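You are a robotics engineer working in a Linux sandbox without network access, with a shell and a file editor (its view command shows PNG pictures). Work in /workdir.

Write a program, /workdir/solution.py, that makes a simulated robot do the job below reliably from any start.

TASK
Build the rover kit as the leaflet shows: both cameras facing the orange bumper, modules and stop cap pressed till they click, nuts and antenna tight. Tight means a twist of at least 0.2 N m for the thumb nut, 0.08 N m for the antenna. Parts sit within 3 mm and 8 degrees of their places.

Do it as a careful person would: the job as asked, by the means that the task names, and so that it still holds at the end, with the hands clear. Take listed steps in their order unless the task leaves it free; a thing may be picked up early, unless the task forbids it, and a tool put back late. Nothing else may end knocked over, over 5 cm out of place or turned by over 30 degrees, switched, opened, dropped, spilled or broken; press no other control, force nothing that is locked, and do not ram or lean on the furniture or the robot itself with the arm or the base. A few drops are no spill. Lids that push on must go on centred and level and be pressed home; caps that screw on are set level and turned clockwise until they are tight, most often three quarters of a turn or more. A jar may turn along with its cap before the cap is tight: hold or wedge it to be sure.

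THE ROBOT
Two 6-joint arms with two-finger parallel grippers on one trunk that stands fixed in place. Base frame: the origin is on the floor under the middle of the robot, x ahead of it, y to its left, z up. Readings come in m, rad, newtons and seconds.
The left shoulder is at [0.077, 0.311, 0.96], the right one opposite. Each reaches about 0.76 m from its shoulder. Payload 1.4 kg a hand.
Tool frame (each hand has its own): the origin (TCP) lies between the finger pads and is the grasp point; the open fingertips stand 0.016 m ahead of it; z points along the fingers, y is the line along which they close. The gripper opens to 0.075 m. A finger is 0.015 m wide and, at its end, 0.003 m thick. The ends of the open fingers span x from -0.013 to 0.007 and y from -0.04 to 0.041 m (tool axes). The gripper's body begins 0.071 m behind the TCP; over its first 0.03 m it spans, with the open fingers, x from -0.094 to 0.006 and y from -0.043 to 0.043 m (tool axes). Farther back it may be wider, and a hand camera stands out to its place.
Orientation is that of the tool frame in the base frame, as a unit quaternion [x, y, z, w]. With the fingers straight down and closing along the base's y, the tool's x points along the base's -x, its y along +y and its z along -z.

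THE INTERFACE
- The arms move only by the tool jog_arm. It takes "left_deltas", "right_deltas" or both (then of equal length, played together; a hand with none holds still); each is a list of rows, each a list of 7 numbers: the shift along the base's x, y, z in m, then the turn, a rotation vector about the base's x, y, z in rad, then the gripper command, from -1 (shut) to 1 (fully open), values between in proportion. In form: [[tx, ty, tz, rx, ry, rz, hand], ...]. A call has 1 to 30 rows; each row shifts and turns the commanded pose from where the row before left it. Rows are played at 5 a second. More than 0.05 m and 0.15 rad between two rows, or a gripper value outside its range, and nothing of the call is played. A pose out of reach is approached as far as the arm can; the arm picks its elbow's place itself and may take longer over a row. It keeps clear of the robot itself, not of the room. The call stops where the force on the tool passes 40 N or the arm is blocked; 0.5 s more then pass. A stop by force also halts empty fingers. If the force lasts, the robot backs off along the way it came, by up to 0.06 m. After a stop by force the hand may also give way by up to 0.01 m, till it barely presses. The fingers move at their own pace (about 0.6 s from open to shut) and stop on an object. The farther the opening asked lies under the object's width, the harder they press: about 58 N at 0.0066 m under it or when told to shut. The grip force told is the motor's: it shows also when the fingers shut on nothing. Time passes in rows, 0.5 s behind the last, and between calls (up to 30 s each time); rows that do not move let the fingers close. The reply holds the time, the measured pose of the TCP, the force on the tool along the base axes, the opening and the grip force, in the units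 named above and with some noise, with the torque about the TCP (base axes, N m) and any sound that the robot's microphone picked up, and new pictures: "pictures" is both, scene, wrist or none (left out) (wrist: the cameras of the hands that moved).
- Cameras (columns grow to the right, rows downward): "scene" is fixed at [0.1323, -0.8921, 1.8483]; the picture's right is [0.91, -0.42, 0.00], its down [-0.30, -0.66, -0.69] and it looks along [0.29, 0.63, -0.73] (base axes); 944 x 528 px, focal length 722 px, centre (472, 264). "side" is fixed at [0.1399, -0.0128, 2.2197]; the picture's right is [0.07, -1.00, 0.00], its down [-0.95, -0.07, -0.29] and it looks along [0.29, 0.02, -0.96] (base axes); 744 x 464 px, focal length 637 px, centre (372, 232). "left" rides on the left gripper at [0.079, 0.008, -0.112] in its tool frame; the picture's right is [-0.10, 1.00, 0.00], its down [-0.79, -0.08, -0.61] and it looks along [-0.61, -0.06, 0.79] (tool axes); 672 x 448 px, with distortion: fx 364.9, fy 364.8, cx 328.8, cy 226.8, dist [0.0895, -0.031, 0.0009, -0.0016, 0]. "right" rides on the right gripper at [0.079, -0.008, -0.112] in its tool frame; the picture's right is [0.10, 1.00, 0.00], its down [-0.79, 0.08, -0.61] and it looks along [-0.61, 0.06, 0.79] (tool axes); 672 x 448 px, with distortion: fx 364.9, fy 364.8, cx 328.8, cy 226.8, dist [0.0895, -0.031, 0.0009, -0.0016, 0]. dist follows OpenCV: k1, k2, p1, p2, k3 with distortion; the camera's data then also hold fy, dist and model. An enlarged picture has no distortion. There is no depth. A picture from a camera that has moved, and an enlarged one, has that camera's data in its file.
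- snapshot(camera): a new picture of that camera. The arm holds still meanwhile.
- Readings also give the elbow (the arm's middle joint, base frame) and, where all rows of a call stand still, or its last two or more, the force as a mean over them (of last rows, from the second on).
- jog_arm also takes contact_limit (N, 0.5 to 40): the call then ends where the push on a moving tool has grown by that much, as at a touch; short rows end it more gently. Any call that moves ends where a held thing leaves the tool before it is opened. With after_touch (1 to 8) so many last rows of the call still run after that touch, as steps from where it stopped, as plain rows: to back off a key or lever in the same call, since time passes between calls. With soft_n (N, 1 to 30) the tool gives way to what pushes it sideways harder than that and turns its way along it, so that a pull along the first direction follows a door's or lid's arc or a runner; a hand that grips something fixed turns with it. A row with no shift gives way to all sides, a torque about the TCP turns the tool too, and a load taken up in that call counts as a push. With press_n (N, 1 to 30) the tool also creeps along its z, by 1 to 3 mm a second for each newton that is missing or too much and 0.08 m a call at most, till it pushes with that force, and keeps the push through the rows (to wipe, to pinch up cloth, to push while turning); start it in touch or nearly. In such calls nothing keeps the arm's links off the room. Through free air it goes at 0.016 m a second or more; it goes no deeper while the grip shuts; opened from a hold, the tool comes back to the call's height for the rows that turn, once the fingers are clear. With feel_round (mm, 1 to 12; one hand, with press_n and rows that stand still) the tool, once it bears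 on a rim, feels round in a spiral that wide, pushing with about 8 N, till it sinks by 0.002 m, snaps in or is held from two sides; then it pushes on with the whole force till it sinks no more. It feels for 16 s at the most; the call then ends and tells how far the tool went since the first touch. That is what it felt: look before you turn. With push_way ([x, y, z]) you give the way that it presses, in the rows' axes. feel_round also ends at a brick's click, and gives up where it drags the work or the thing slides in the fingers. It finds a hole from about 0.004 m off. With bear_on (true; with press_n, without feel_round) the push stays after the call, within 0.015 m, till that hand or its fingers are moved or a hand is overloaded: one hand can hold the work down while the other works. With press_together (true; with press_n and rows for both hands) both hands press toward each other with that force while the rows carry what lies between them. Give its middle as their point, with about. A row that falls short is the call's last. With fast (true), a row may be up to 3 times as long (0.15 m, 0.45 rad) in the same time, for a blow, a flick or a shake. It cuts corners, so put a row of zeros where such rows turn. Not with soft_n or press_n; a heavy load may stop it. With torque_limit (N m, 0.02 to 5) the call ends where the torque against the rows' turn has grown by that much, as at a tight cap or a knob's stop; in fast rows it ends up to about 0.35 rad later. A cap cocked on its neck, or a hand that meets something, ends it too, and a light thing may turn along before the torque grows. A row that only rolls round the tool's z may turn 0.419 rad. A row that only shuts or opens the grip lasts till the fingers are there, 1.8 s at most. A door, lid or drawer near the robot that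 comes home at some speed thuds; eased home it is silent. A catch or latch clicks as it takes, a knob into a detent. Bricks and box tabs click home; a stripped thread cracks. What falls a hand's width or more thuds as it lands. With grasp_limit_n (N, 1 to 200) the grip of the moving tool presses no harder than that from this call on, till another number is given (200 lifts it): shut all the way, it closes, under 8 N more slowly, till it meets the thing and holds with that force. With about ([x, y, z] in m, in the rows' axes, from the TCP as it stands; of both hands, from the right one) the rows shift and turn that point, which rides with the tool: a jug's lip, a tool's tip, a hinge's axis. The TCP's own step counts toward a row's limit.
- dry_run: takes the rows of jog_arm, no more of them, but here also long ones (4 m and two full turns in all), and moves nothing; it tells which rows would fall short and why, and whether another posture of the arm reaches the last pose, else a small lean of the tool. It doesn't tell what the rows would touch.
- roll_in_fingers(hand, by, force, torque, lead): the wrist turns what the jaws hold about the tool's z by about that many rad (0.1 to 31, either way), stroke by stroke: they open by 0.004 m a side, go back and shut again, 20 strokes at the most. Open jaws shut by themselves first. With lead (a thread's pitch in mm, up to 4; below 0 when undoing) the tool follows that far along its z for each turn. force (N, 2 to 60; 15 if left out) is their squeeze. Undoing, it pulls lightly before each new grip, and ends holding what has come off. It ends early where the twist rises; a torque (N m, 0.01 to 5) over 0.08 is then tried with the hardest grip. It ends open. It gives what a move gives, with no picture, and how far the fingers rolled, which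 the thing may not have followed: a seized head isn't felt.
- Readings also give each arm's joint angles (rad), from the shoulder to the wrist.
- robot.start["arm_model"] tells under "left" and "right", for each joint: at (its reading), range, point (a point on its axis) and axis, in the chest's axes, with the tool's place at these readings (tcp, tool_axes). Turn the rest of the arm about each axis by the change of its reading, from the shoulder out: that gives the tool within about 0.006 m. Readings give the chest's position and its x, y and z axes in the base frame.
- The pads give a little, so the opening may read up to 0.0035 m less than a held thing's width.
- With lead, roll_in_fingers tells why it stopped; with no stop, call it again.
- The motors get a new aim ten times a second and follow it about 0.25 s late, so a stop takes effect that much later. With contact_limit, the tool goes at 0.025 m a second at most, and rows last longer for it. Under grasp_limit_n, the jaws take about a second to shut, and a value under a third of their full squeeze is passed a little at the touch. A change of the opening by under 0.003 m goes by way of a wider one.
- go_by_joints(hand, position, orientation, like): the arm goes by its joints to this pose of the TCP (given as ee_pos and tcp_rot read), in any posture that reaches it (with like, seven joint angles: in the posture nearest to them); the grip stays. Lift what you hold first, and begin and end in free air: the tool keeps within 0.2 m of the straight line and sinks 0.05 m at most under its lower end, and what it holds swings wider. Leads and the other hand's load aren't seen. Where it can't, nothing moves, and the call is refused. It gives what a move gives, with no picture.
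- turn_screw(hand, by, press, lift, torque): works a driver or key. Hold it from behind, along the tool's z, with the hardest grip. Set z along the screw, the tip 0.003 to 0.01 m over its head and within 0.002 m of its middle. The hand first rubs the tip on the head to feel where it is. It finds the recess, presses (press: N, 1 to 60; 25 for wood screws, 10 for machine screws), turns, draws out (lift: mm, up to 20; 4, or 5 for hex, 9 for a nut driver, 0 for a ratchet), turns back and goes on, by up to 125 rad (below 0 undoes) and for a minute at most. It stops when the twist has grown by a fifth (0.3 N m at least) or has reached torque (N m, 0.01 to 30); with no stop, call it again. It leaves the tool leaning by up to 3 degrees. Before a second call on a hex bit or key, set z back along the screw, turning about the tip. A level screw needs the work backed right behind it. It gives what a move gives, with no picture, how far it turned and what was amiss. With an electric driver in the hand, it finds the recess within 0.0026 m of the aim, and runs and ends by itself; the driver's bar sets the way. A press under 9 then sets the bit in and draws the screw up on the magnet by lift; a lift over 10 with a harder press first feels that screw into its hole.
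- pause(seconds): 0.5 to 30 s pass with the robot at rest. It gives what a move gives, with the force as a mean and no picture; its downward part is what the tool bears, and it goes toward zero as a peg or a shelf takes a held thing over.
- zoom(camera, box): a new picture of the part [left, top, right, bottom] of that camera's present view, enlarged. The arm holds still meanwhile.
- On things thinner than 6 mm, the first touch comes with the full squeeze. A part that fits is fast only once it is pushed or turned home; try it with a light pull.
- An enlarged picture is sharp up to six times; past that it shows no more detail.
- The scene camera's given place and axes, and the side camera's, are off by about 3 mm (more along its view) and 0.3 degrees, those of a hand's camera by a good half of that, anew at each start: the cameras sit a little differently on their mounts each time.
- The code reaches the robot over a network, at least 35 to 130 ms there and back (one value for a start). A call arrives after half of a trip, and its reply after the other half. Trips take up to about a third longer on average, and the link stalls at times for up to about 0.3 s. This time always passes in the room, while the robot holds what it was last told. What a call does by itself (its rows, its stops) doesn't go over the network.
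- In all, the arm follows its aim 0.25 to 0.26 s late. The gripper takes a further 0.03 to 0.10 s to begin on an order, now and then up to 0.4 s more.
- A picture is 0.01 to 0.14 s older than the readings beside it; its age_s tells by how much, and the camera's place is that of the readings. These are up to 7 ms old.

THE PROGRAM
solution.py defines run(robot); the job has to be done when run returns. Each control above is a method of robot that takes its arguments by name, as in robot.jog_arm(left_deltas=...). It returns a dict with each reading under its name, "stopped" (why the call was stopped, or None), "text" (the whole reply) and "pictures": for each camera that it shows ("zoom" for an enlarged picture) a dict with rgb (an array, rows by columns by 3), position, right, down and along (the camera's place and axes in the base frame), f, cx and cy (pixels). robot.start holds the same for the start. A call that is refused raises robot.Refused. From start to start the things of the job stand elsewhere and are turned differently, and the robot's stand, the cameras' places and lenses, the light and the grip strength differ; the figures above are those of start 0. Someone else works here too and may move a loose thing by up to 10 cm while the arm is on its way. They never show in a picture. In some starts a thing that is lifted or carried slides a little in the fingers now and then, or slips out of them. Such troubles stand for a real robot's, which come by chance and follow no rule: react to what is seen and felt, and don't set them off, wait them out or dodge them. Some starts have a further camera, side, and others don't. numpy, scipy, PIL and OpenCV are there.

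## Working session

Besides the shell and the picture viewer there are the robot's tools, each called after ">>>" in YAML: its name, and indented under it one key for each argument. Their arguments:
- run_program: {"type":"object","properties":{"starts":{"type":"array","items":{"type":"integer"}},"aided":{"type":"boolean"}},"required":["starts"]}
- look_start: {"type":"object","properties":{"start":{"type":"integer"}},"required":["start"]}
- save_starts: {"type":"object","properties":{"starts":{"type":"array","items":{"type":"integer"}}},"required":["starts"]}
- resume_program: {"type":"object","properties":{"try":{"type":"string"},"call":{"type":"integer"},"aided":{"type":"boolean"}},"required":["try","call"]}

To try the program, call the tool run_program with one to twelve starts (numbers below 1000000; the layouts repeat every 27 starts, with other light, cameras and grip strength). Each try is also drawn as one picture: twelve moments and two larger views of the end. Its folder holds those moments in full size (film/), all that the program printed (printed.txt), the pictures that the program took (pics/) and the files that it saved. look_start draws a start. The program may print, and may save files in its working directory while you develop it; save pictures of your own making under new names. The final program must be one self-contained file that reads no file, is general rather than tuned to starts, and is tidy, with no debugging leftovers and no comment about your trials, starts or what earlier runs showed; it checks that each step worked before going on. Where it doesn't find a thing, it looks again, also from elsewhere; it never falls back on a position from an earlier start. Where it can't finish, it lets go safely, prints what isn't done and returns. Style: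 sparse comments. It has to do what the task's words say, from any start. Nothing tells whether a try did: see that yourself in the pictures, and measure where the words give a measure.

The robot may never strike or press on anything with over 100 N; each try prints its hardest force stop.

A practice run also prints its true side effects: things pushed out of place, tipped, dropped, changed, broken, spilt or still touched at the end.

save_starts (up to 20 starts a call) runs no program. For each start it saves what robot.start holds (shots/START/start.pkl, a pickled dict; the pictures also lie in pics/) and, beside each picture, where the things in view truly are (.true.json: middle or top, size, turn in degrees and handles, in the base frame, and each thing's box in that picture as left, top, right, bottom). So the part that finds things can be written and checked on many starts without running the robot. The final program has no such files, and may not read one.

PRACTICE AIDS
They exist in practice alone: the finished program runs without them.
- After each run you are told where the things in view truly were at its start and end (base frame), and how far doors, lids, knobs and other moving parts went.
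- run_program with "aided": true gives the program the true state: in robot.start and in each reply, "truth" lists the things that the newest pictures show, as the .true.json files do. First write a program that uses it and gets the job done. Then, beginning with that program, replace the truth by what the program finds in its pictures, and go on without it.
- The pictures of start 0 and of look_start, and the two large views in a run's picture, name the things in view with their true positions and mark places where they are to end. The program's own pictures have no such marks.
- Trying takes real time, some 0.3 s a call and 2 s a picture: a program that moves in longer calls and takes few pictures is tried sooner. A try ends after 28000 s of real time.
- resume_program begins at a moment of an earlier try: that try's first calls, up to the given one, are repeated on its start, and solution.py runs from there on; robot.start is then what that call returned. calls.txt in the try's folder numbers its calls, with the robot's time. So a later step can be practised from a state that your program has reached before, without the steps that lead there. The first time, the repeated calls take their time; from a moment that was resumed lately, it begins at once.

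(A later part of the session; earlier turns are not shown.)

```bash
cd /workdir; cat src/g_find.py src/e_rig.py
```

```text
# ---------------------------------------------------------------- finding and following the parts

RACK = (('short spacer', -160), ('short spacer', -115), ('short spacer', -70), ('long spacer', -25), ('long spacer', 20),
        ('long spacer', 65), ('antenna', 110), ('mast', 161.5))
LOOSE = ('base', 'plywood deck', 'top deck', 'rack', 'computer', 'battery', 'driver', 'stereo camera', 'lidar', 'stop cap',
         'nut', 'nut', 'nut')
TURNS = {'stereo camera': (180,), 'driver': (45, -45, 90), **dict.fromkeys(LOOSE[:3], (15, -15, 30, -30, 45, -45, 90, -90, 180))}
DIM, SEEN, GOOD = 0.45, 0.58, 0.64
UNKNOWN = Body('unknown', Model().box(620, 0, 440, 1100, 740, 905, None, ''))


class Finder(Planner):
    def track(self, cameras, part, point, size, sigma, axes=None):
        return self.match([self.picture(name, point, size) for name in cameras], part, sigma, axes)

    def match(self, views, part, sigma, axes=None):
        """Fits a part that may have shifted by sigma, or by more; gives the share of its outline found."""
        start = self.belief.save()
        best = -1, 0, start
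        for wider, onward in ((1, False), (3, False), (8, False), (1, True)):
            self.belief.restore(best[2] if onward else start)
            self.belief.loosen(part, wider * sigma, axes=axes)
            for hand in self.hands:
                self.belief.loosen(hand.tool, (wider - 1) * spread(0.5, 0.5, 0.1, 0.1))
            edges = fit(self.belief, views, self.parts, self.scene())
            share, whole = support(edges, part)[0], support(edges)[0]
            twins = [b for b in self.parts if b.name == part.name and np.linalg.norm(gap(b.T, part.T)[:3]) < 0.01]
            if (share + whole) / 2 > best[0] + 0.04 and len(twins) == 1:
                best = (share + whole) / 2, min(share, whole + 0.25), self.belief.save()
            if best[0] > 0.66 and best[1] > 0.66:
                break
        self.belief.restore(best[2] if best[1] > DIM else start)
        return best[1]

    def size_of(self, part):
        return float(np.clip(2 * part.model.radius + 0.03, 0.09, 0.3))

    def sight(self, hands, part, side, up=0, lean=0):
        """Measures where a part lies."""
        sigma = spread(side, up, lean, 0 if part.name in ROUND else side)
        return self.track([h.side for h in hands], part, apply(part.T, part.model.middle), self.size_of(part), sigma)

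    def watch(self, hands, part, slide=0.5):
        """Measures how a held part lies in the fingers; gives whether it was seen."""
        sigma = slide * np.array([MM, 0.3 * MM, MM, 0.5 * DEG, 2 * DEG, 0.5 * DEG])
        point = apply(part.T, part.model.middle * (1, 1, 0.5))
        share = self.track([h.side for h in hands], part, point, self.size_of(part), sigma, self.holder(part).T)
        return share > DIM or slide < 3 and self.watch(hands, part, 3)

    def stand_aside(self):
        for hand in self.hands:
            T = pose(hand.origin[:3, 3] + (0.13, 0.2 * hand.sign, 0.02), aim(hand.sign, 5 * DEG))
            if np.linalg.norm(gap(hand.T, T)[:3]) > 0.02:
                self.travel(hand, T)

    def overlook(self, hand, point, swing, distance=0.34):
        for elevation in np.radians([55, 45, 35]):
            for far in (distance, distance + 0.08):
                V = self.viewpoint(hand, point, far, self.bearing(hand, point) - hand.sign * swing * DEG, elevation)
                if hand.joints(V)[1] > 0.15 and self.room(hand, V) > 0.018:
                    self.approach(hand, V)
                    return True
        return False

    def approach(self, hand, goal, width=None, later=()):
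        """Travels to a pose; the other arm gives way if it is near that pose, the later ones or the way there."""
        other = self.other(hand)
        if min(self.apart(hand, T) for T in (goal, *later)) > 0.04:
            with suppress(NoWay):
                return self.travel(hand, goal, width)
        try:
            self.travel(other, self.rest(other))
        except NoWay:
            self.travel(hand, self.rest(hand))
            self.travel(other, self.rest(other))
        self.travel(hand, goal, width)

    def confirm(self, part, camera, views, near, reach):
        """Tries the places in the views that look like the part; keeps the one where its outline fits best."""
        group = [b for b in self.parts if part in b.chain()]
        others = [b for b in self.parts if b not in group and b.name not in ('bars', 'unknown')]
        start = self.belief.save()

        def trial(view, T, side, yaw):
            self.belief.restore(start)
            part.parent, part.local = None, T
            self.belief.loosen(part, spread(side, 0.1, 0.05, 0 if part.name in ROUND else yaw), keep=0)
            edges = fit(self.belief, [view], group, self.scene())
            share, count = support(edges)
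            marks = np.concatenate([e.support() for e in edges]).mean() if count > 25 and clearance([part], others) > -0.002 else -1
            return min(share, marks + 0.1), part.T, self.belief.save()

        best = 0, None, None
        for T in candidates(views, part.name, [b for b in self.scene() if b not in group and b is not UNKNOWN]):
            self.belief.restore(start)
            point = apply(T, part.model.middle)
            if near is not None and np.linalg.norm((point - near)[:2]) > reach:
                continue
            if any(b.model.distance(apply(inv(b.T), point[None]), 0.01) < 0.003 for b in others + [SURROUNDINGS]):
                continue
            view = self.picture(camera, point, 2 * part.model.radius + 0.05)
            found = trial(view, T, 6, 2 if part.name == 'rack' else 8)
            for a in TURNS.get(part.name, ()):
                if 0.2 < found[0] < GOOD or part.name == 'stereo camera':
                    found = max(found, trial(view, T @ flat(0, 0, 0, a * DEG), 6, 8), key=lambda f: f[0] - 0.02 * (f is not found))
            for a in (6, -6) * (part.name == 'base'):
                found = max(found, trial(view, found[1] @ flat(0, 0, 0, a * DEG), 2, 1.5), key=lambda f: f[0] - 0.02 * (f is not found))
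            best = max(best, found, key=lambda f: f[0])
            if best[0] > GOOD:
                break
        self.belief.restore(best[2] if best[0] > SEEN else start)
        return best[0] > SEEN

    def tiles(self):
        return [self.picture('scene', np.array([0.6, y, BENCH]), 0.6) for y in (-0.33, 0.36, 0.02)]

    def find(self, part, near=None, reach=0.16):
        """Looks for a part, first with the scene camera, then from the hands."""
        if near is not None and self.confirm(part, 'scene', [self.picture('scene', near, 0.45)], near, reach):
            return
        spots = [near] * 3 if near is not None else []
        spots += [np.array([x, y, BENCH]) for x, y in ((0.5, -0.27), (0.5, 0.35), (0.65, -0.33), (0.65, 0.38), (0.55, -0.1), (0.55, 0.15))]
        for i, spot in enumerate(spots):
            hand = self.left if spot[1] > 0 else self.right
            if self.overlook(hand, spot, (0, 35, -25)[i % 3]):
                views = [self.picture(hand.side, spot, 1.0)]
                if self.confirm(part, hand.side, views, near if spot is near else None, reach):
                    return
        self.stand_aside()
        if not self.confirm(part, 'scene', self.tiles(), None, 0):
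            raise Failed(f'the {part.name} is not to be seen')

    def review(self):
        """Finds again whatever is no longer where it stood on the bench."""
        views = self.tiles()
        for part in [b for b in self.parts if b.name in LOOSE and b.parent is None]:
            start, point = self.belief.save(), apply(part.T, part.model.middle)
            self.belief.loosen(part, spread(1, 0, 0, 0.5))
            share, count = support(fit(self.belief, views, [b for b in self.parts if part in b.chain()], self.scene()))
            self.belief.restore(start)
            if count > 40 and share < DIM:
                self.confirm(part, 'scene', views, point, 0.16)

    def spot(self, part, places, hand=None):
        """Looks for a part at these places (parent, pose on it), with the scene camera or from a hand."""
        for parent, local in places:
            point = apply(local if parent is None else parent.T @ local, part.model.middle)
            if hand is None or self.overlook(hand, point, 15, 0.26):
                start = self.belief.save()
                part.parent, part.local = parent, local
                self.belief.loosen(part, spread(0.5, 0.5, 0.3, 0.3), keep=0)
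                sigma = spread(1.5, 2, 1, 0 if part.name in ROUND else 1.5)
                if self.track([hand.side if hand else 'scene'], part, point, self.size_of(part), sigma) > SEEN:
                    return True
                self.belief.restore(start)
        return False

    def recover(self, part, places):
        """Finds a lost part: where it was last thought to be, at these places, or else on the bench."""
        self.stand_aside()
        self.review()
        places, point = [(part.parent, part.local), *places], apply(part.T, part.model.middle)
        if not any(self.spot(part, places, hand) for hand in (None, self.left if point[1] > 0 else self.right)):
            self.find(part, point * (1, 1, 0) + BENCH * UP)

    def add(self, name, local=None, parent=None):
        part = Body(name, self.models[name], local, parent)
        self.parts.append(part)
        self.belief.loosen(part, spread(0.7, 0.1, 0.1, 0 if name in ROUND else 1))
        return part

    def recognize(self, hand, point):
        """Fits what the hand's camera sees to the known parts, which tells how the arm's readings are off."""
        views, start = [self.picture(hand.side, point, 1.0)], self.belief.save()
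        best = SEEN, start
        for scale in (0, 2, 3):
            self.belief.restore(start)
            if scale:
                hand.mistrust(scale)
            share = support(fit(self.belief, views, self.parts, self.scene(), 1500 + 2000 * scale))[0]
            if share > best[0] + 0.02 * (best[1] is not start):
                best = share, self.belief.save()
            if best[0] > 0.7:
                break
        self.belief.restore(best[1])
        return best[1] is not start

    def calibrate(self, hand):
        point = np.array([0.56, 0.28 * hand.sign, BENCH])
        if not any(self.overlook(hand, point, swing) and self.recognize(hand, point) for swing in (0, 20, -15)):
            raise Failed('the parts are not to be made out from the hand')
        point = apply(self.named('base').T, 0.05 * UP)
        any(self.overlook(hand, point, swing) and self.recognize(hand, point) for swing in (40, 10, 25))

    def survey(self):
        self.models, self.parts = kit_models(), [UNKNOWN]
        self.stand_aside()
        self.parts, views, missing = [], self.tiles(), []
        for name in LOOSE:
            part = self.add(name, flat(2, 0, 0))
            for small, x in RACK if name == 'rack' else []:
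                self.add(small, flat(x * MM, 0, 8 * MM), part)
            if not self.confirm(part, 'scene', views, None, 0):
                missing.append(part)
        self.parts += [UNKNOWN] * any(b.name in ('base', 'rack') for b in missing)
        for hand in self.hands:
            self.calibrate(hand)
        for part in missing:
            self.find(part)
        self.parts = [b for b in self.parts if b is not UNKNOWN]
        for name in ('plywood deck', 'top deck'):
            self.add('bars', shifted(self.named(name).T, -0.016 * UP))
# ---------------------------------------------------------------- looking and moving

class Failed(Exception):
    pass


class NoWay(Failed):
    """The arm has no clear way to its goal."""


class Lost(Failed):
    """A part is not where it was thought to be."""

    def __init__(self, part, how='is not where it was'):
        super().__init__(f'the {part.name} {how}')


TABLE = Body('bench', Model().box(700, 0, 630, 2400, 680, 740, None, ''))
SURROUNDINGS = Body('surroundings', Model().box(620, -740, 470, 600, 740, 785, None, '').box(960, 0, 260, 2400, 740, 1050, None, '')
                    .box(620, 800, 470, 480, 740, 800, None, ''))


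class Rig:
    def __init__(self, robot):
        self.robot, self.belief, self.parts = robot, Belief(), []
        start = robot.start
        self.hands = [Hand(side, start, self.belief) for side in ('left', 'right')]
        self.left, self.right = self.hands
        self.cameras = {h.side: Camera(h.side, start['pictures'][h.side], h.camera) for h in self.hands}
        for name in ('scene', 'side'):
            if name in start['pictures']:
                frame = Frame(camera_pose(start['pictures'][name]))
                self.belief.loosen(frame, spread(3, 5, 0.3, 0.3))
                self.cameras[name] = Camera(name, start['pictures'][name], frame)
        self.clicked, self.resting, self.stop = False, True, None

    def other(self, hand):
        return self.right if hand is self.left else self.left

    def named(self, name, index=0):
        return [b for b in self.parts if b.name == name][index]

    def holder(self, part):
        return next((h for h in self.hands if h.held is part), None)

    def scene(self):
        return self.parts + [b for h in self.hands for b in [h.tool] + h.shape()[1:4]]

    def obstacles(self, hand, ignore=()):
        return [b for b in self.parts + [TABLE, SURROUNDINGS] if b is not hand.held and b not in ignore]

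    def picture(self, name, point, size):
        camera = self.cameras[name]
        if not self.resting:
            self.call('pause', seconds=0.5)
        pic = self.listen(self.robot.zoom(camera=name, box=camera.box(point, size)))['pictures']['zoom']
        for hand in self.hands:
            if hand.side == name:
                hand.moved(inverse(inv(hand.origin) @ camera_pose(pic) @ inv(hand.mount)))
        if camera.gain is None:
            camera.gain = View(pic, camera.frame).balance()
        return View(pic, camera.frame, 1.0 if camera.gain is None else camera.gain)

    def listen(self, reply):
        for line in reply['text'].splitlines():
            for sound in re.findall('snap|click|pop', line) if line.startswith('heard') else []:
                self.clicked = sound != 'pop'
        return reply

    def call(self, name, **arguments):
        reply = self.listen(getattr(self.robot, name)(**arguments))
        self.resting = name == 'pause'
        for hand in self.hands:
            hand.note(reply)
        return reply

    def play(self, orders, **options):
        """Sends orders ({hand: list}); gives False if the robot stopped on the way."""
        rows = {hand: hand.rows(o) for hand, o in orders.items()}
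        n = max(map(len, rows.values()))
        for r in rows.values():
            r += [[0.0] * 6 + r[-1][6:]] * (n - len(r))
        for i in range(0, n, 30):
            self.stop = self.call('jog_arm', **{f'{h.side}_deltas': r[i:i + 30] for h, r in rows.items()}, **options)['stopped']
            if self.stop:
                for hand in rows:
                    hand.stopped()
                if any(hand.held for hand in rows):
                    self.call('pause', seconds=0.6)
                break
        for hand in self.hands:
            if hand.held and hand.grip == 0 and hand.width < min(0.4 * hand.span, 0.004):
                part, hand.held = hand.held, None
                self.belief.attach(part, None)
                raise Lost(part, 'slipped out')
        return not self.stop

    def follow(self, hand, path, push=None, **options):
        done = self.play({hand: hand.orders(path, push)}, **options)
        if done and push is None:
            hand.learn()
        return done

    def move(self, hand, goal, step=0.02):
        return self.follow(hand, steps(hand.T, goal, step))

    def settle(self, hand, goal, within=0.6 * MM, tries=4):
        for _ in range(tries):
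            d = gap(hand.T, goal)
            if np.linalg.norm(d[:3] * (1, 1, 0.5)) < within and np.linalg.norm(d[3:]) < 12 * within:
                break
            self.move(hand, goal)

    def grip(self, hand, width, force=200):
        hand.grip = width
        return self.play({hand: [hand.order]}, grasp_limit_n=force)

    def room(self, hand, T, width=None, ignore=(), most=0.02):
        shape = hand.shape(T, width)
        return clearance(shape[:1] + shape[2:], self.obstacles(hand, ignore), most)

    def apart(self, hand, T):
        return clearance(hand.shape(T), self.other(hand).shape(), 0.05)

    def route(self, hand, goal, width, margin):
        """Waypoints from where the hand stands to a pose, clear of everything; None if there is no way."""
        start, others = hand.T, self.other(hand).shape()
        ends = [(T[:3, 3], self.room(hand, T, w), self.apart(hand, T)) for T, w in ((start, hand.width), (goal, width))]
        least = min(0.03, hand.joints(start)[1] - 0.005)

        def free(T):
            far = [np.linalg.norm(T[:3, 3] - end[0]) for end in ends]
            room, apart = (min(k * margin, *(end[k] + 0.2 * max(0, d - 0.02) for end, d in zip(ends, far))) - MM for k in (1, 2))
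            wide = max(width, hand.width) if min(far) > 0.05 else hand.width if far[0] < far[1] else width
            return (hand.joints(T)[1] > least and self.room(hand, T, wide, most=room) >= room
                    and clearance(hand.shape(T), others, apart) >= apart)

        def clear(A, B):
            path = steps(A, B, 0.012, 0.08)
            return all(free(T) for k in (0, 4, 2, 6, 1, 5, 3, 7) for T in path[::-1][k::8])

        nodes = []
        for T in (start, goal):
            back = -turn(heading_of(T) * UP)[:, 0]
            nodes += [shifted(T, up * UP + away * back) for up in (0, 0.025, 0.05, 0.09, 0.14, 0.2) for away in (0, 0.04, 0.09, 0.16) if up or away]
        for heading in np.radians([-30, -5, 20]) * hand.sign:
            for far, high in ((0.33, 0.0), (0.45, 0.05), (0.5, 0.12)):
                nodes.append(pose(apply(hand.origin, (far * np.cos(heading), far * np.sin(heading), high)), aim(heading, 2 * far - 0.1)))
        nodes = [start, goal] + [T for T in nodes if hand.joints(T)[1] > 0.1]
        places, ways = np.array([T[:3, 3] for T in nodes]), np.array([T[:3, :3].ravel() for T in nodes])
        cost = cdist(places, places) + 0.05 * cdist(ways, ways) + 0.03
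        good = {0, 1}
        for _ in range(400):
            before = dijkstra(cost, indices=1, return_predecessors=True)[1]
            if before[0] < 0:
                return None
            chain = [0]
            while chain[-1] != 1:
                chain.append(before[chain[-1]])
            for item in chain + list(zip(chain, chain[1:])):
                if item not in good:
                    if not (clear(nodes[item[0]], nodes[item[1]]) if isinstance(item, tuple) else free(nodes[item])):
                        cost[item] = cost.T[item] = np.inf
                        break
                    good.add(item)
            else:
                return [nodes[i] for i in chain]

    def travel(self, hand, goal, width=None, again=True):
        width = hand.width if width is None else width
        for margin in (0.018, 0.010, 0.005) if self.apart(hand, goal) > 0.012 else ():
            route = self.route(hand, goal, width, margin)
            if route:
                break
        else:
            raise NoWay('no clear way for the arm')
        path = []
        for A, B in zip(route, route[1:]):
            n = len(steps(A, B, 1.8 * margin, 0.1)) + 1
            s = (np.arange(n) + 1) / n
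            path += [between(A, B, k) for k in 0.55 * s + 0.45 * (1 - np.cos(np.pi * s)) / 2]
        orders = hand.orders(path)
        if abs(width - hand.width) > 0.002:
            old, half, new = ([(0.012 - self.room(hand, T, w, most=0.012)) ** 2 for T in path] for w in np.linspace(hand.width, width, 3))
            k = min(range(1, len(path) + 1), key=lambda k: sum(old[:k]) + sum(half[max(0, k - 2):k]) + sum(new[max(0, k - 2):]))
            orders.insert(k, width)
        if self.play({hand: orders}):
            return hand.learn()
        if not again or 'left the tool' not in self.stop:
            raise Failed('the arm was stopped')
        self.travel(hand, goal, width, False)

    def viewpoint(self, hand, point, distance, heading, elevation):
        """The tool pose at which the hand's camera sees a point, just clear of the fingertips."""
        R = aim(heading, np.pi / 2 - elevation - 24 * DEG)
        sight = turn((0, 0, heading)) @ (np.cos(elevation), 0, -np.sin(elevation))
        return pose(point - distance * sight - R @ hand.mount[:3, 3], R)

    def bearing(self, hand, point):
        return np.arctan2(point[1] - hand.origin[1, 3], point[0] - hand.origin[0, 3])
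```

```bash
cd /workdir; cat src/b_models.py src/d_arm.py
```

```text
BLACK, SLATE, WOOD, GREEN = (44, 46, 42), (81, 86, 81), (166, 140, 87), (140, 155, 125)
BRASS, ORANGE, BLUE, RED = (135, 105, 28), (175, 95, 30), (38, 68, 125), (155, 47, 38)
YELLOW, LEAF, WHITE, FINGER = (185, 160, 33), (52, 110, 63), (185, 190, 172), (52, 53, 47)
SILVER = (150, 154, 139)

POSTS = ((-74, -22), (74, -22), (0, 78))
POST_TOP = 160
MASS = {'driver': 0.035, 'battery': 0.105, 'short spacer': 0.012, 'plywood deck': 0.135, 'stereo camera': 0.075, 'computer': 0.08,
        'long spacer': 0.02, 'top deck': 0.17, 'nut': 0.03, 'stop cap': 0.01, 'lidar': 0.08, 'antenna': 0.015, 'mast': 0.03}


def base_model():
    m = Model().drum(0, 0, 97.5, 16.4, 48.3, BLACK).tray(0, -35, 77, 45.4, 2.9, 48.3, 58.5, BLACK)
    m.box(0, 30, 31.3, 7.4, 48.3, 56.2, BLACK)
    rim = [(100.5 * np.cos(a), 100.5 * np.sin(a)) for a in np.linspace(-152, -28, 13) * DEG]
    m.prism(rim, 20.1, 40.5, ORANGE, '')
    for z in (20.1, 40.5):
        m.arc(0, 0, z, 100.5, -152, -28)
    for x, y in rim[::12]:
        m.line((x, y, 20.1), (x, y, 40.5))
    for x, y in POSTS:
        m.drum(x, y, 3.93, 48.3, 144, None, 's').drum(x, y, 3.8, 144, 157.5, None, 's')
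        m.drum(x, y, 3.8, 157.5, POST_TOP, None, 'h', 2.5)
    return m


def deck_model(colour):
    m = Model().prism([(99.9 * np.cos(a), 99.9 * np.sin(a)) for a in (np.arange(8) + 0.5) * np.pi / 4], 0.1, 4.7, colour, 'lh')
    for x, y in POSTS:
        m.arc(x, y, 4.7, 4.6)
    return m


def kit_models():
    ply = deck_model(WOOD).tray(0, 20, 84, 58, 2.9, 4.7, 16.7, BLACK).box(0, -63.8, 23.4, 7.6, 4.7, 11.6, BLACK)
    top = deck_model(SLATE).drum(0, -40, 13.8, 4.7, 15.7, BLACK).drum(0, 26, 6.9, 4.7, 12, BLACK)
    top.tray(-46, 40, 21.5, 21.5, 2.9, 4.7, 22.4, BLACK)
    top.drum(46, 40, 4.8, 4.7, 8.4, BRASS).drum(46, 40, 2.35, 8.4, 16, BRASS, 'hs')
    short, long = Model().drum(0, 0, 8.85, 0, 36, BLUE), Model().drum(0, 0, 8.85, 0, 50, None)
    short.arc(0, 0, 36, 4.3)
    long.arc(0, 0, 50, 4.3)
    nut = Model().drum(0, 0, 7.75, 0, 5.6, BRASS, 'ls').drum(0, 0, 12.6, 5.6, 16, BRASS)
    nut.arc(0, 0, 16, 3.9)
    stereo = Model().box(0, 0, 87.4, 23.4, 0.3, 25.7, SILVER).box(0, -12, 82, 0.6, 3.8, 22.2, BLACK, '')
    stereo.loop([(x, -12.3, z) for x, z in oblong(0, 13, 82, 18.4)])
    for x, r in ((-29.2, 6), (0, 3.3), (29.2, 6)):
        stereo.lens(x, -12.7, 13, r)
    mast = Model().box(0, 0, 13.4, 13.4, 0, 83, None, 'ls').box(0, 0, 39.4, 21.5, 83, 100.5, WHITE)
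    mast.lens(0, -11.5, 91.5, 6.5)
    antenna = Model().drum(0, 0, 8.2, 0, 10.6, BRASS).drum(0, 0, 8.2, 10.6, 34, BLACK, 's')
    antenna.drum(0, 0, 8.2, 34, 39.5, BLACK, 's', 4.9).drum(0, 0, 4.9, 39.5, 87.5, BLACK, 'hs', 3.7)
    lidar = Model().drum(0, 0, 26.7, 0, 20, BLACK).drum(0, 0, 23.8, 20, 29.7, BLACK, 's').drum(0, 0, 25.2, 29.7, 36.1, BLUE)
    return {
        'base': base_model(), 'plywood deck': ply, 'top deck': top, 'short spacer': short, 'long spacer': long,
        'nut': nut, 'stereo camera': stereo, 'mast': mast, 'antenna': antenna, 'lidar': lidar,
        'battery': Model().box(0, 0, 68, 36, 1, 25, YELLOW),
        'computer': Model().box(0, 0, 74.2, 48.2, 0.9, 25.1, LEAF),
        'driver': Model().box(0, 0, 49.4, 33.4, 0.3, 15.5, RED).box(0, 0, 26, 22, 15.5, 25, None, ''),
        'stop cap': Model().drum(0, 0, 10.6, 0, 11.8, YELLOW, 'ls').drum(0, 0, 14.6, 11.8, 20.5, RED, 'ls')
        .drum(0, 0, 14.6, 20.5, 22, RED, '', 10).drum(0, 0, 10, 22, 23, RED, '', 2),
        'rack': Model().box(0, 0, 374.3, 51.6, 0, 8, WOOD).tray(161.5, 0, 20.5, 20.5, 3, 8, 22.5, WOOD),
        'bars': Model().box(-45, 0, 9, 118, 0, 16, None, '').box(45, 0, 9, 118, 0, 16, None, ''),
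    }


@lru_cache(None)
def gripper_model(opening, tips=True):
    m = Model()
    for s in (-1, 1):
        def at(x, y, z):
            return x, s * (opening / MM / 2 + y), z
        waist = [at(x, y, -12) for x in (7, -31) for y in (1, 7)]
        root = [at(x, y, -42) for x in (7, -60) for y in (2.3, 19.5)]
        if tips:
            m.hull([at(x, y, 16.5) for x in (7, -6) for y in (0, 3)] + waist, FINGER)
        m.hull(waist + root, FINGER)
        m.hull(root + [at(x, y, z) for x in (7, -94) for y in (3, 27) for z in (-54, -72)], FINGER)
    m.box(-44, 0, 102, 87, -87, -64, FINGER, '').drum(-44, 0, 29, -215, -87, FINGER, '')
    return m.box(30, 0, 100, 26, -130, -120, FINGER, '').box(91, 0, 22, 40, -139, -114, FINGER, '')


# ---------------------------------------------------------------- the arms

# With all joints at zero the upper arm stands upright and the fingers point ahead.
JOINT_STEPS = np.array([[0, 0, 0], [0.02, 0, 0], [0, 0, 0.264], [0.245, 0, 0.06], [0.0739, 0, 0], [0, 0, 0]])
JOINT_AXES = np.array([[0, 0, 1], [0, 1, 0], [0, 1, 0], [0, 1, 0], [0, 0, 1], [1, 0, 0]], float)
AHEAD = np.array([[0, 0, 1], [0, 1, 0], [-1, 0, 0]], float)
WRIST = np.array([-0.044, 0, -0.1664])
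LOWEST = np.array([-1.6, -1.535, -1.25, -1.535, -1.535, -2.059])
HIGHEST = np.array([1.6, 2.059, 1.483, 1.535, 1.535, 2.059])
STIFFNESS = np.array([80, 80, 80, 10, 10, 10.0])
FRICTION = np.array([2.0, 7.2, 4.5, 4.4, 3.2, 3.0]) * 1e-3
FLEX = np.array([0, 1.0, 0.5, 4.5, 8.5, 0]) * 1e-3
OFFSETS = np.array([8, 8, 10, 32, 28, 65]) * 1e-3
USUAL = np.array([0, 0.75, -0.3, 1.12, 0, 0])
PLAY = 2.1e-3
OPEN = 0.075
MOST_OFF = spread(8, 12, 1.5, 1.5)
LIMBS = (Model().box(0, 0, 80, 90, -40, 305, FINGER, ''),
         Model().hull([(x, y, z + h) for x, z in ((-40, 20), (275, 60)) for y in (-35, 35) for h in (-35, 35)], FINGER),
         Model().box(38, 0, 135, 70, -30, 75, FINGER, ''))


def aim(heading, tilt, roll=0.0):
    """Tool orientation: fingers tilted from straight down toward a heading, then rolled."""
    return turn((0, 0, heading)) @ turn((0, np.pi / 2 - tilt, 0)) @ AHEAD @ turn((0, 0, roll))


def links(q):
    """The frame of each link at its joint, from the arm's root."""
    T, frames = np.eye(4), []
    for step, axis, angle in zip(JOINT_STEPS, JOINT_AXES, q):
        T = T @ pose(step, turn(axis * angle))
        frames.append(T)
    return np.array(frames)


def forward(q):
    """The tool's pose, and each joint's point and axis."""
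    frames = links(q)
    return frames[-1] @ pose(-AHEAD @ WRIST, AHEAD), frames[:, :3, 3], np.einsum('nij,nj->ni', frames[:, :3, :3], JOINT_AXES)


def jacobian(q):
    T, points, axes = forward(q)
    return np.vstack([np.cross(axes, T[:3, 3] - points).T, axes.T])


def inverse(T):
    """Joint angles with the elbow up; it is straight for a pose out of reach."""
    w = apply(T, WRIST)
    heading = np.arctan2(w[1], w[0])
    R = turn((0, 0, -heading)) @ T[:3, :3] @ AHEAD.T
    pitch, side = np.arctan2(-R[2, 0], R[0, 0]), np.arcsin(np.clip(R[1, 0], -1, 1))
    pitch += 2 * np.pi * (pitch < -np.pi / 2)
    r, z = np.hypot(w[0], w[1]) - 0.02 - 0.0739 * np.cos(pitch), w[2] + 0.0739 * np.sin(pitch)
    upper, fore = 0.264, np.hypot(0.245, 0.06)
    c = (r * r + z * z - upper ** 2 - fore ** 2) / (2 * upper * fore)
    bend = np.arccos(np.clip(c, -1, 1))
    shoulder = np.arctan2(r, z) - np.arctan2(fore * np.sin(bend), upper + fore * np.cos(bend))
    elbow = bend - np.arctan2(0.245, 0.06)
    return np.array([heading, shoulder, elbow, pitch - shoulder - elbow, side, np.arctan2(-R[1, 2], R[1, 1])])


def sag(q):
    T, points, axes = forward(q)
    return FLEX * (np.cross(apply(T, (-0.035, 0, -0.1)) - points, -7.85 * UP) * axes).sum(1)


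def gap(A, B):
    """The shift and the rotation vector, in base axes, that lead from one pose to another."""
    return np.r_[B[:3, 3] - A[:3, 3], rotvec(B[:3, :3] @ A[:3, :3].T)]


def displaced(T, d):
    return pose(T[:3, 3] + d[:3], turn(d[3:]) @ T[:3, :3])


def steps(A, B, step, angle=0.12):
    d = gap(A, B)
    n = int(max(1, np.ceil(np.linalg.norm(d[:3]) / step), np.ceil(np.linalg.norm(d[3:]) / angle)))
    return [between(A, B, (i + 1) / n) for i in range(n)]


class Flange(Frame):
    """The tool's place by the joints; its errors are the joints' offsets."""

    def __init__(self, root):
        super().__init__(parent=root)
        self.offsets = np.zeros(6)

    def bend(self, angles):
        self.angles = angles
        self.local = forward(angles + self.offsets)[0]
        self.gain = adjoint(pose(R=self.local[:3, :3].T)) @ jacobian(angles + self.offsets)

    def nudge(self, d):
        self.offsets = self.offsets + d
        self.bend(self.angles)


class Hand:
    def __init__(self, side, start, belief):
        self.side, self.belief, self.sign = side, belief, 1 if side == 'left' else -1
        self.origin = pose(np.array(start['chest position']) + (0.06, 0.3 * self.sign, 0))
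        self.root = Frame(self.origin.copy())
        self.flange = Flange(self.root)
        self.tool = Body('gripper', None, parent=self.flange)
        self.q, self.play, self.held, self.span = None, 0.0, None, 0.0
        self.note(start)
        self.mount = inv(self.origin @ forward(self.q)[0]) @ camera_pose(start['pictures'][side])
        self.camera = Frame(self.mount.copy(), self.tool)
        self.grip = OPEN
        self.stopped()
        self.mistrust(1)
        belief.loosen(self.camera, spread(1.5, 1.5, 0.18, 0.18))
        belief.loosen(self.tool, spread(0.4, 0.4, 0.12, 0.12))

    @property
    def T(self):
        return self.tool.T

    def mistrust(self, scale):
        """Allows for offsets in the joints. They turn the tool, but hardly shift it in the usual posture."""
        A = np.diag(OFFSETS * (1, 1, 1, scale, scale, scale ** 0.5))
        self.belief.widen([self.root, self.flange], np.vstack([-jacobian(USUAL)[:3] @ A, np.zeros((3, 6)), A]))
        self.belief.loosen(self.root, spread(2.5 * scale, 2 * scale, 0.5, 0.2), axes=self.origin @ pose(forward(USUAL)[0][:3, 3]))

    def note(self, reply):
        """Takes in the readings; the pose refines the coarser joint angles."""
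        def read(name):
            return np.array(reply[f'{self.side}_{name}'])

        q = read('joint angles')[[0, 1, 3, 4, 5, 6]] - (0, 0, np.pi / 2, 0, np.pi / 2, 0)
        q *= (-self.sign, 1, 1, 1, self.sign, -self.sign)
        weight = np.array([5, 5, 5, 0.4, 0.4, 0.4])
        J = weight[:, None] * jacobian(q)
        d = gap(self.origin @ forward(q)[0], pose(read('ee_pos'), Rotation.from_quat(read('tcp_rot')).as_matrix()))
        self.moved(q + np.linalg.solve(J.T @ J + np.eye(6), J.T @ (weight * d)))
        self.width = float(read('grip_width'))
        self.tool.model = gripper_model(round(self.width, 3))

    def moved(self, q):
        if self.q is not None:
            self.play = np.clip(self.play - (q - self.q)[0], -PLAY, PLAY)
            way = np.abs(q - self.q).max()
            if way > 0.003:
                keep = np.exp(-way / 0.6)
                self.tool.local = twist(keep * untwist(self.tool.local))
                self.belief.loosen(self.tool, np.sqrt(1 - keep ** 2) * spread(0.5, 0.5, 0.12, 0.12), keep)
                self.belief.loosen(self.tool, np.r_[np.zeros(5), 0.3 * PLAY], axes=self.origin)
        self.q = q
        self.flange.bend(q + sag(q) + (self.play, 0, 0, 0, 0, 0))

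    def joints(self, T):
        """The joint angles that truly put the tool there, and the room left to their limits."""
        true = inverse(inv(self.root.T) @ T @ inv(self.tool.local))
        q = true - self.flange.offsets
        q = q - sag(q)
        return q, min((q - LOWEST).min(), (HIGHEST - q).min(), true[2] - LOWEST[2]) - 0.02

    def shape(self, T=None, width=None):
        """The arm and what it holds as solids: as it stands, or with the tool at T."""
        q = self.q if T is None else self.joints(T)[0]
        T = self.T if T is None else T
        bodies = [Body('gripper', gripper_model(round(self.width if width is None else width, 3)), T)]
        bodies += [Body('limb', m, self.origin @ frame) for m, frame in zip(LIMBS, links(q)[1:])]
        return bodies + ([Body(self.held.name, self.held.model, T @ self.held.local)] if self.held else [])

    def orders(self, path, push=None, paced=True):
        """Poses to command along a path, ahead of it by friction, by play and by what loads (force, torque) bend."""
        last, play, orders = self.q + (self.play, 0, 0, 0, 0, 0), self.play, []
        for T, load in zip(path, np.broadcast_to(0.0 if push is None else push, (len(path), 6))):
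            q = self.joints(T)[0]
            if self.held:
                weight = 9.81 * MASS[self.held.name] * UP
                load = load + np.r_[weight, np.cross(apply(T @ self.held.local, self.held.model.middle) - T[:3, 3], weight)]
            self.lead = np.clip(self.lead + (q - last) / 0.001, -1, 1)
            play = np.clip(play - (q - last)[0] * PLAY / 0.001, -PLAY, PLAY)
            self.aimed = q - (play, 0, 0, 0, 0, 0)
            ahead = self.aimed + self.lead * FRICTION + jacobian(q).T @ load / STIFFNESS
            # An outstretched arm sways if its elbow has to hurry.
            n = 1 + int(paced * abs(q - last)[2] / np.interp(min(q[2], last[2]), (-0.85, -0.2), (0.055, 0.25)))
            orders += [displaced(forward(ahead + (last - q) * i / n)[0], -self.offset) for i in range(n)][::-1]
            last = q
        return orders

    def rows(self, orders):
        """Rows for a list of poses to command; a number among them sets the grip."""
        rows = []
        for order in orders:
            if np.isscalar(order):
                self.grip, order = order, self.order
            d = gap(self.order, order)
            n = int(max(1, np.ceil(np.linalg.norm(d[:3]) / 0.0495), np.ceil(np.linalg.norm(d[3:]) / 0.148)))
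            rows += [[*map(float, d / n), float(np.clip(2 * self.grip / OPEN - 1, -1, 1))]] * n
            self.order = order
        return rows

    def learn(self):
        """After a move through free air: how far the tool comes to rest off its orders."""
        miss = gap(forward(self.aimed)[0], forward(self.q)[0])
        self.offset = np.clip(self.offset + np.interp(self.q[2], (-1.05, -0.75), (0.15, 0.45)) * miss, -MOST_OFF, MOST_OFF)

    def stopped(self):
        self.order, self.offset, self.lead = forward(self.q)[0], np.zeros(6), np.zeros(6)
```

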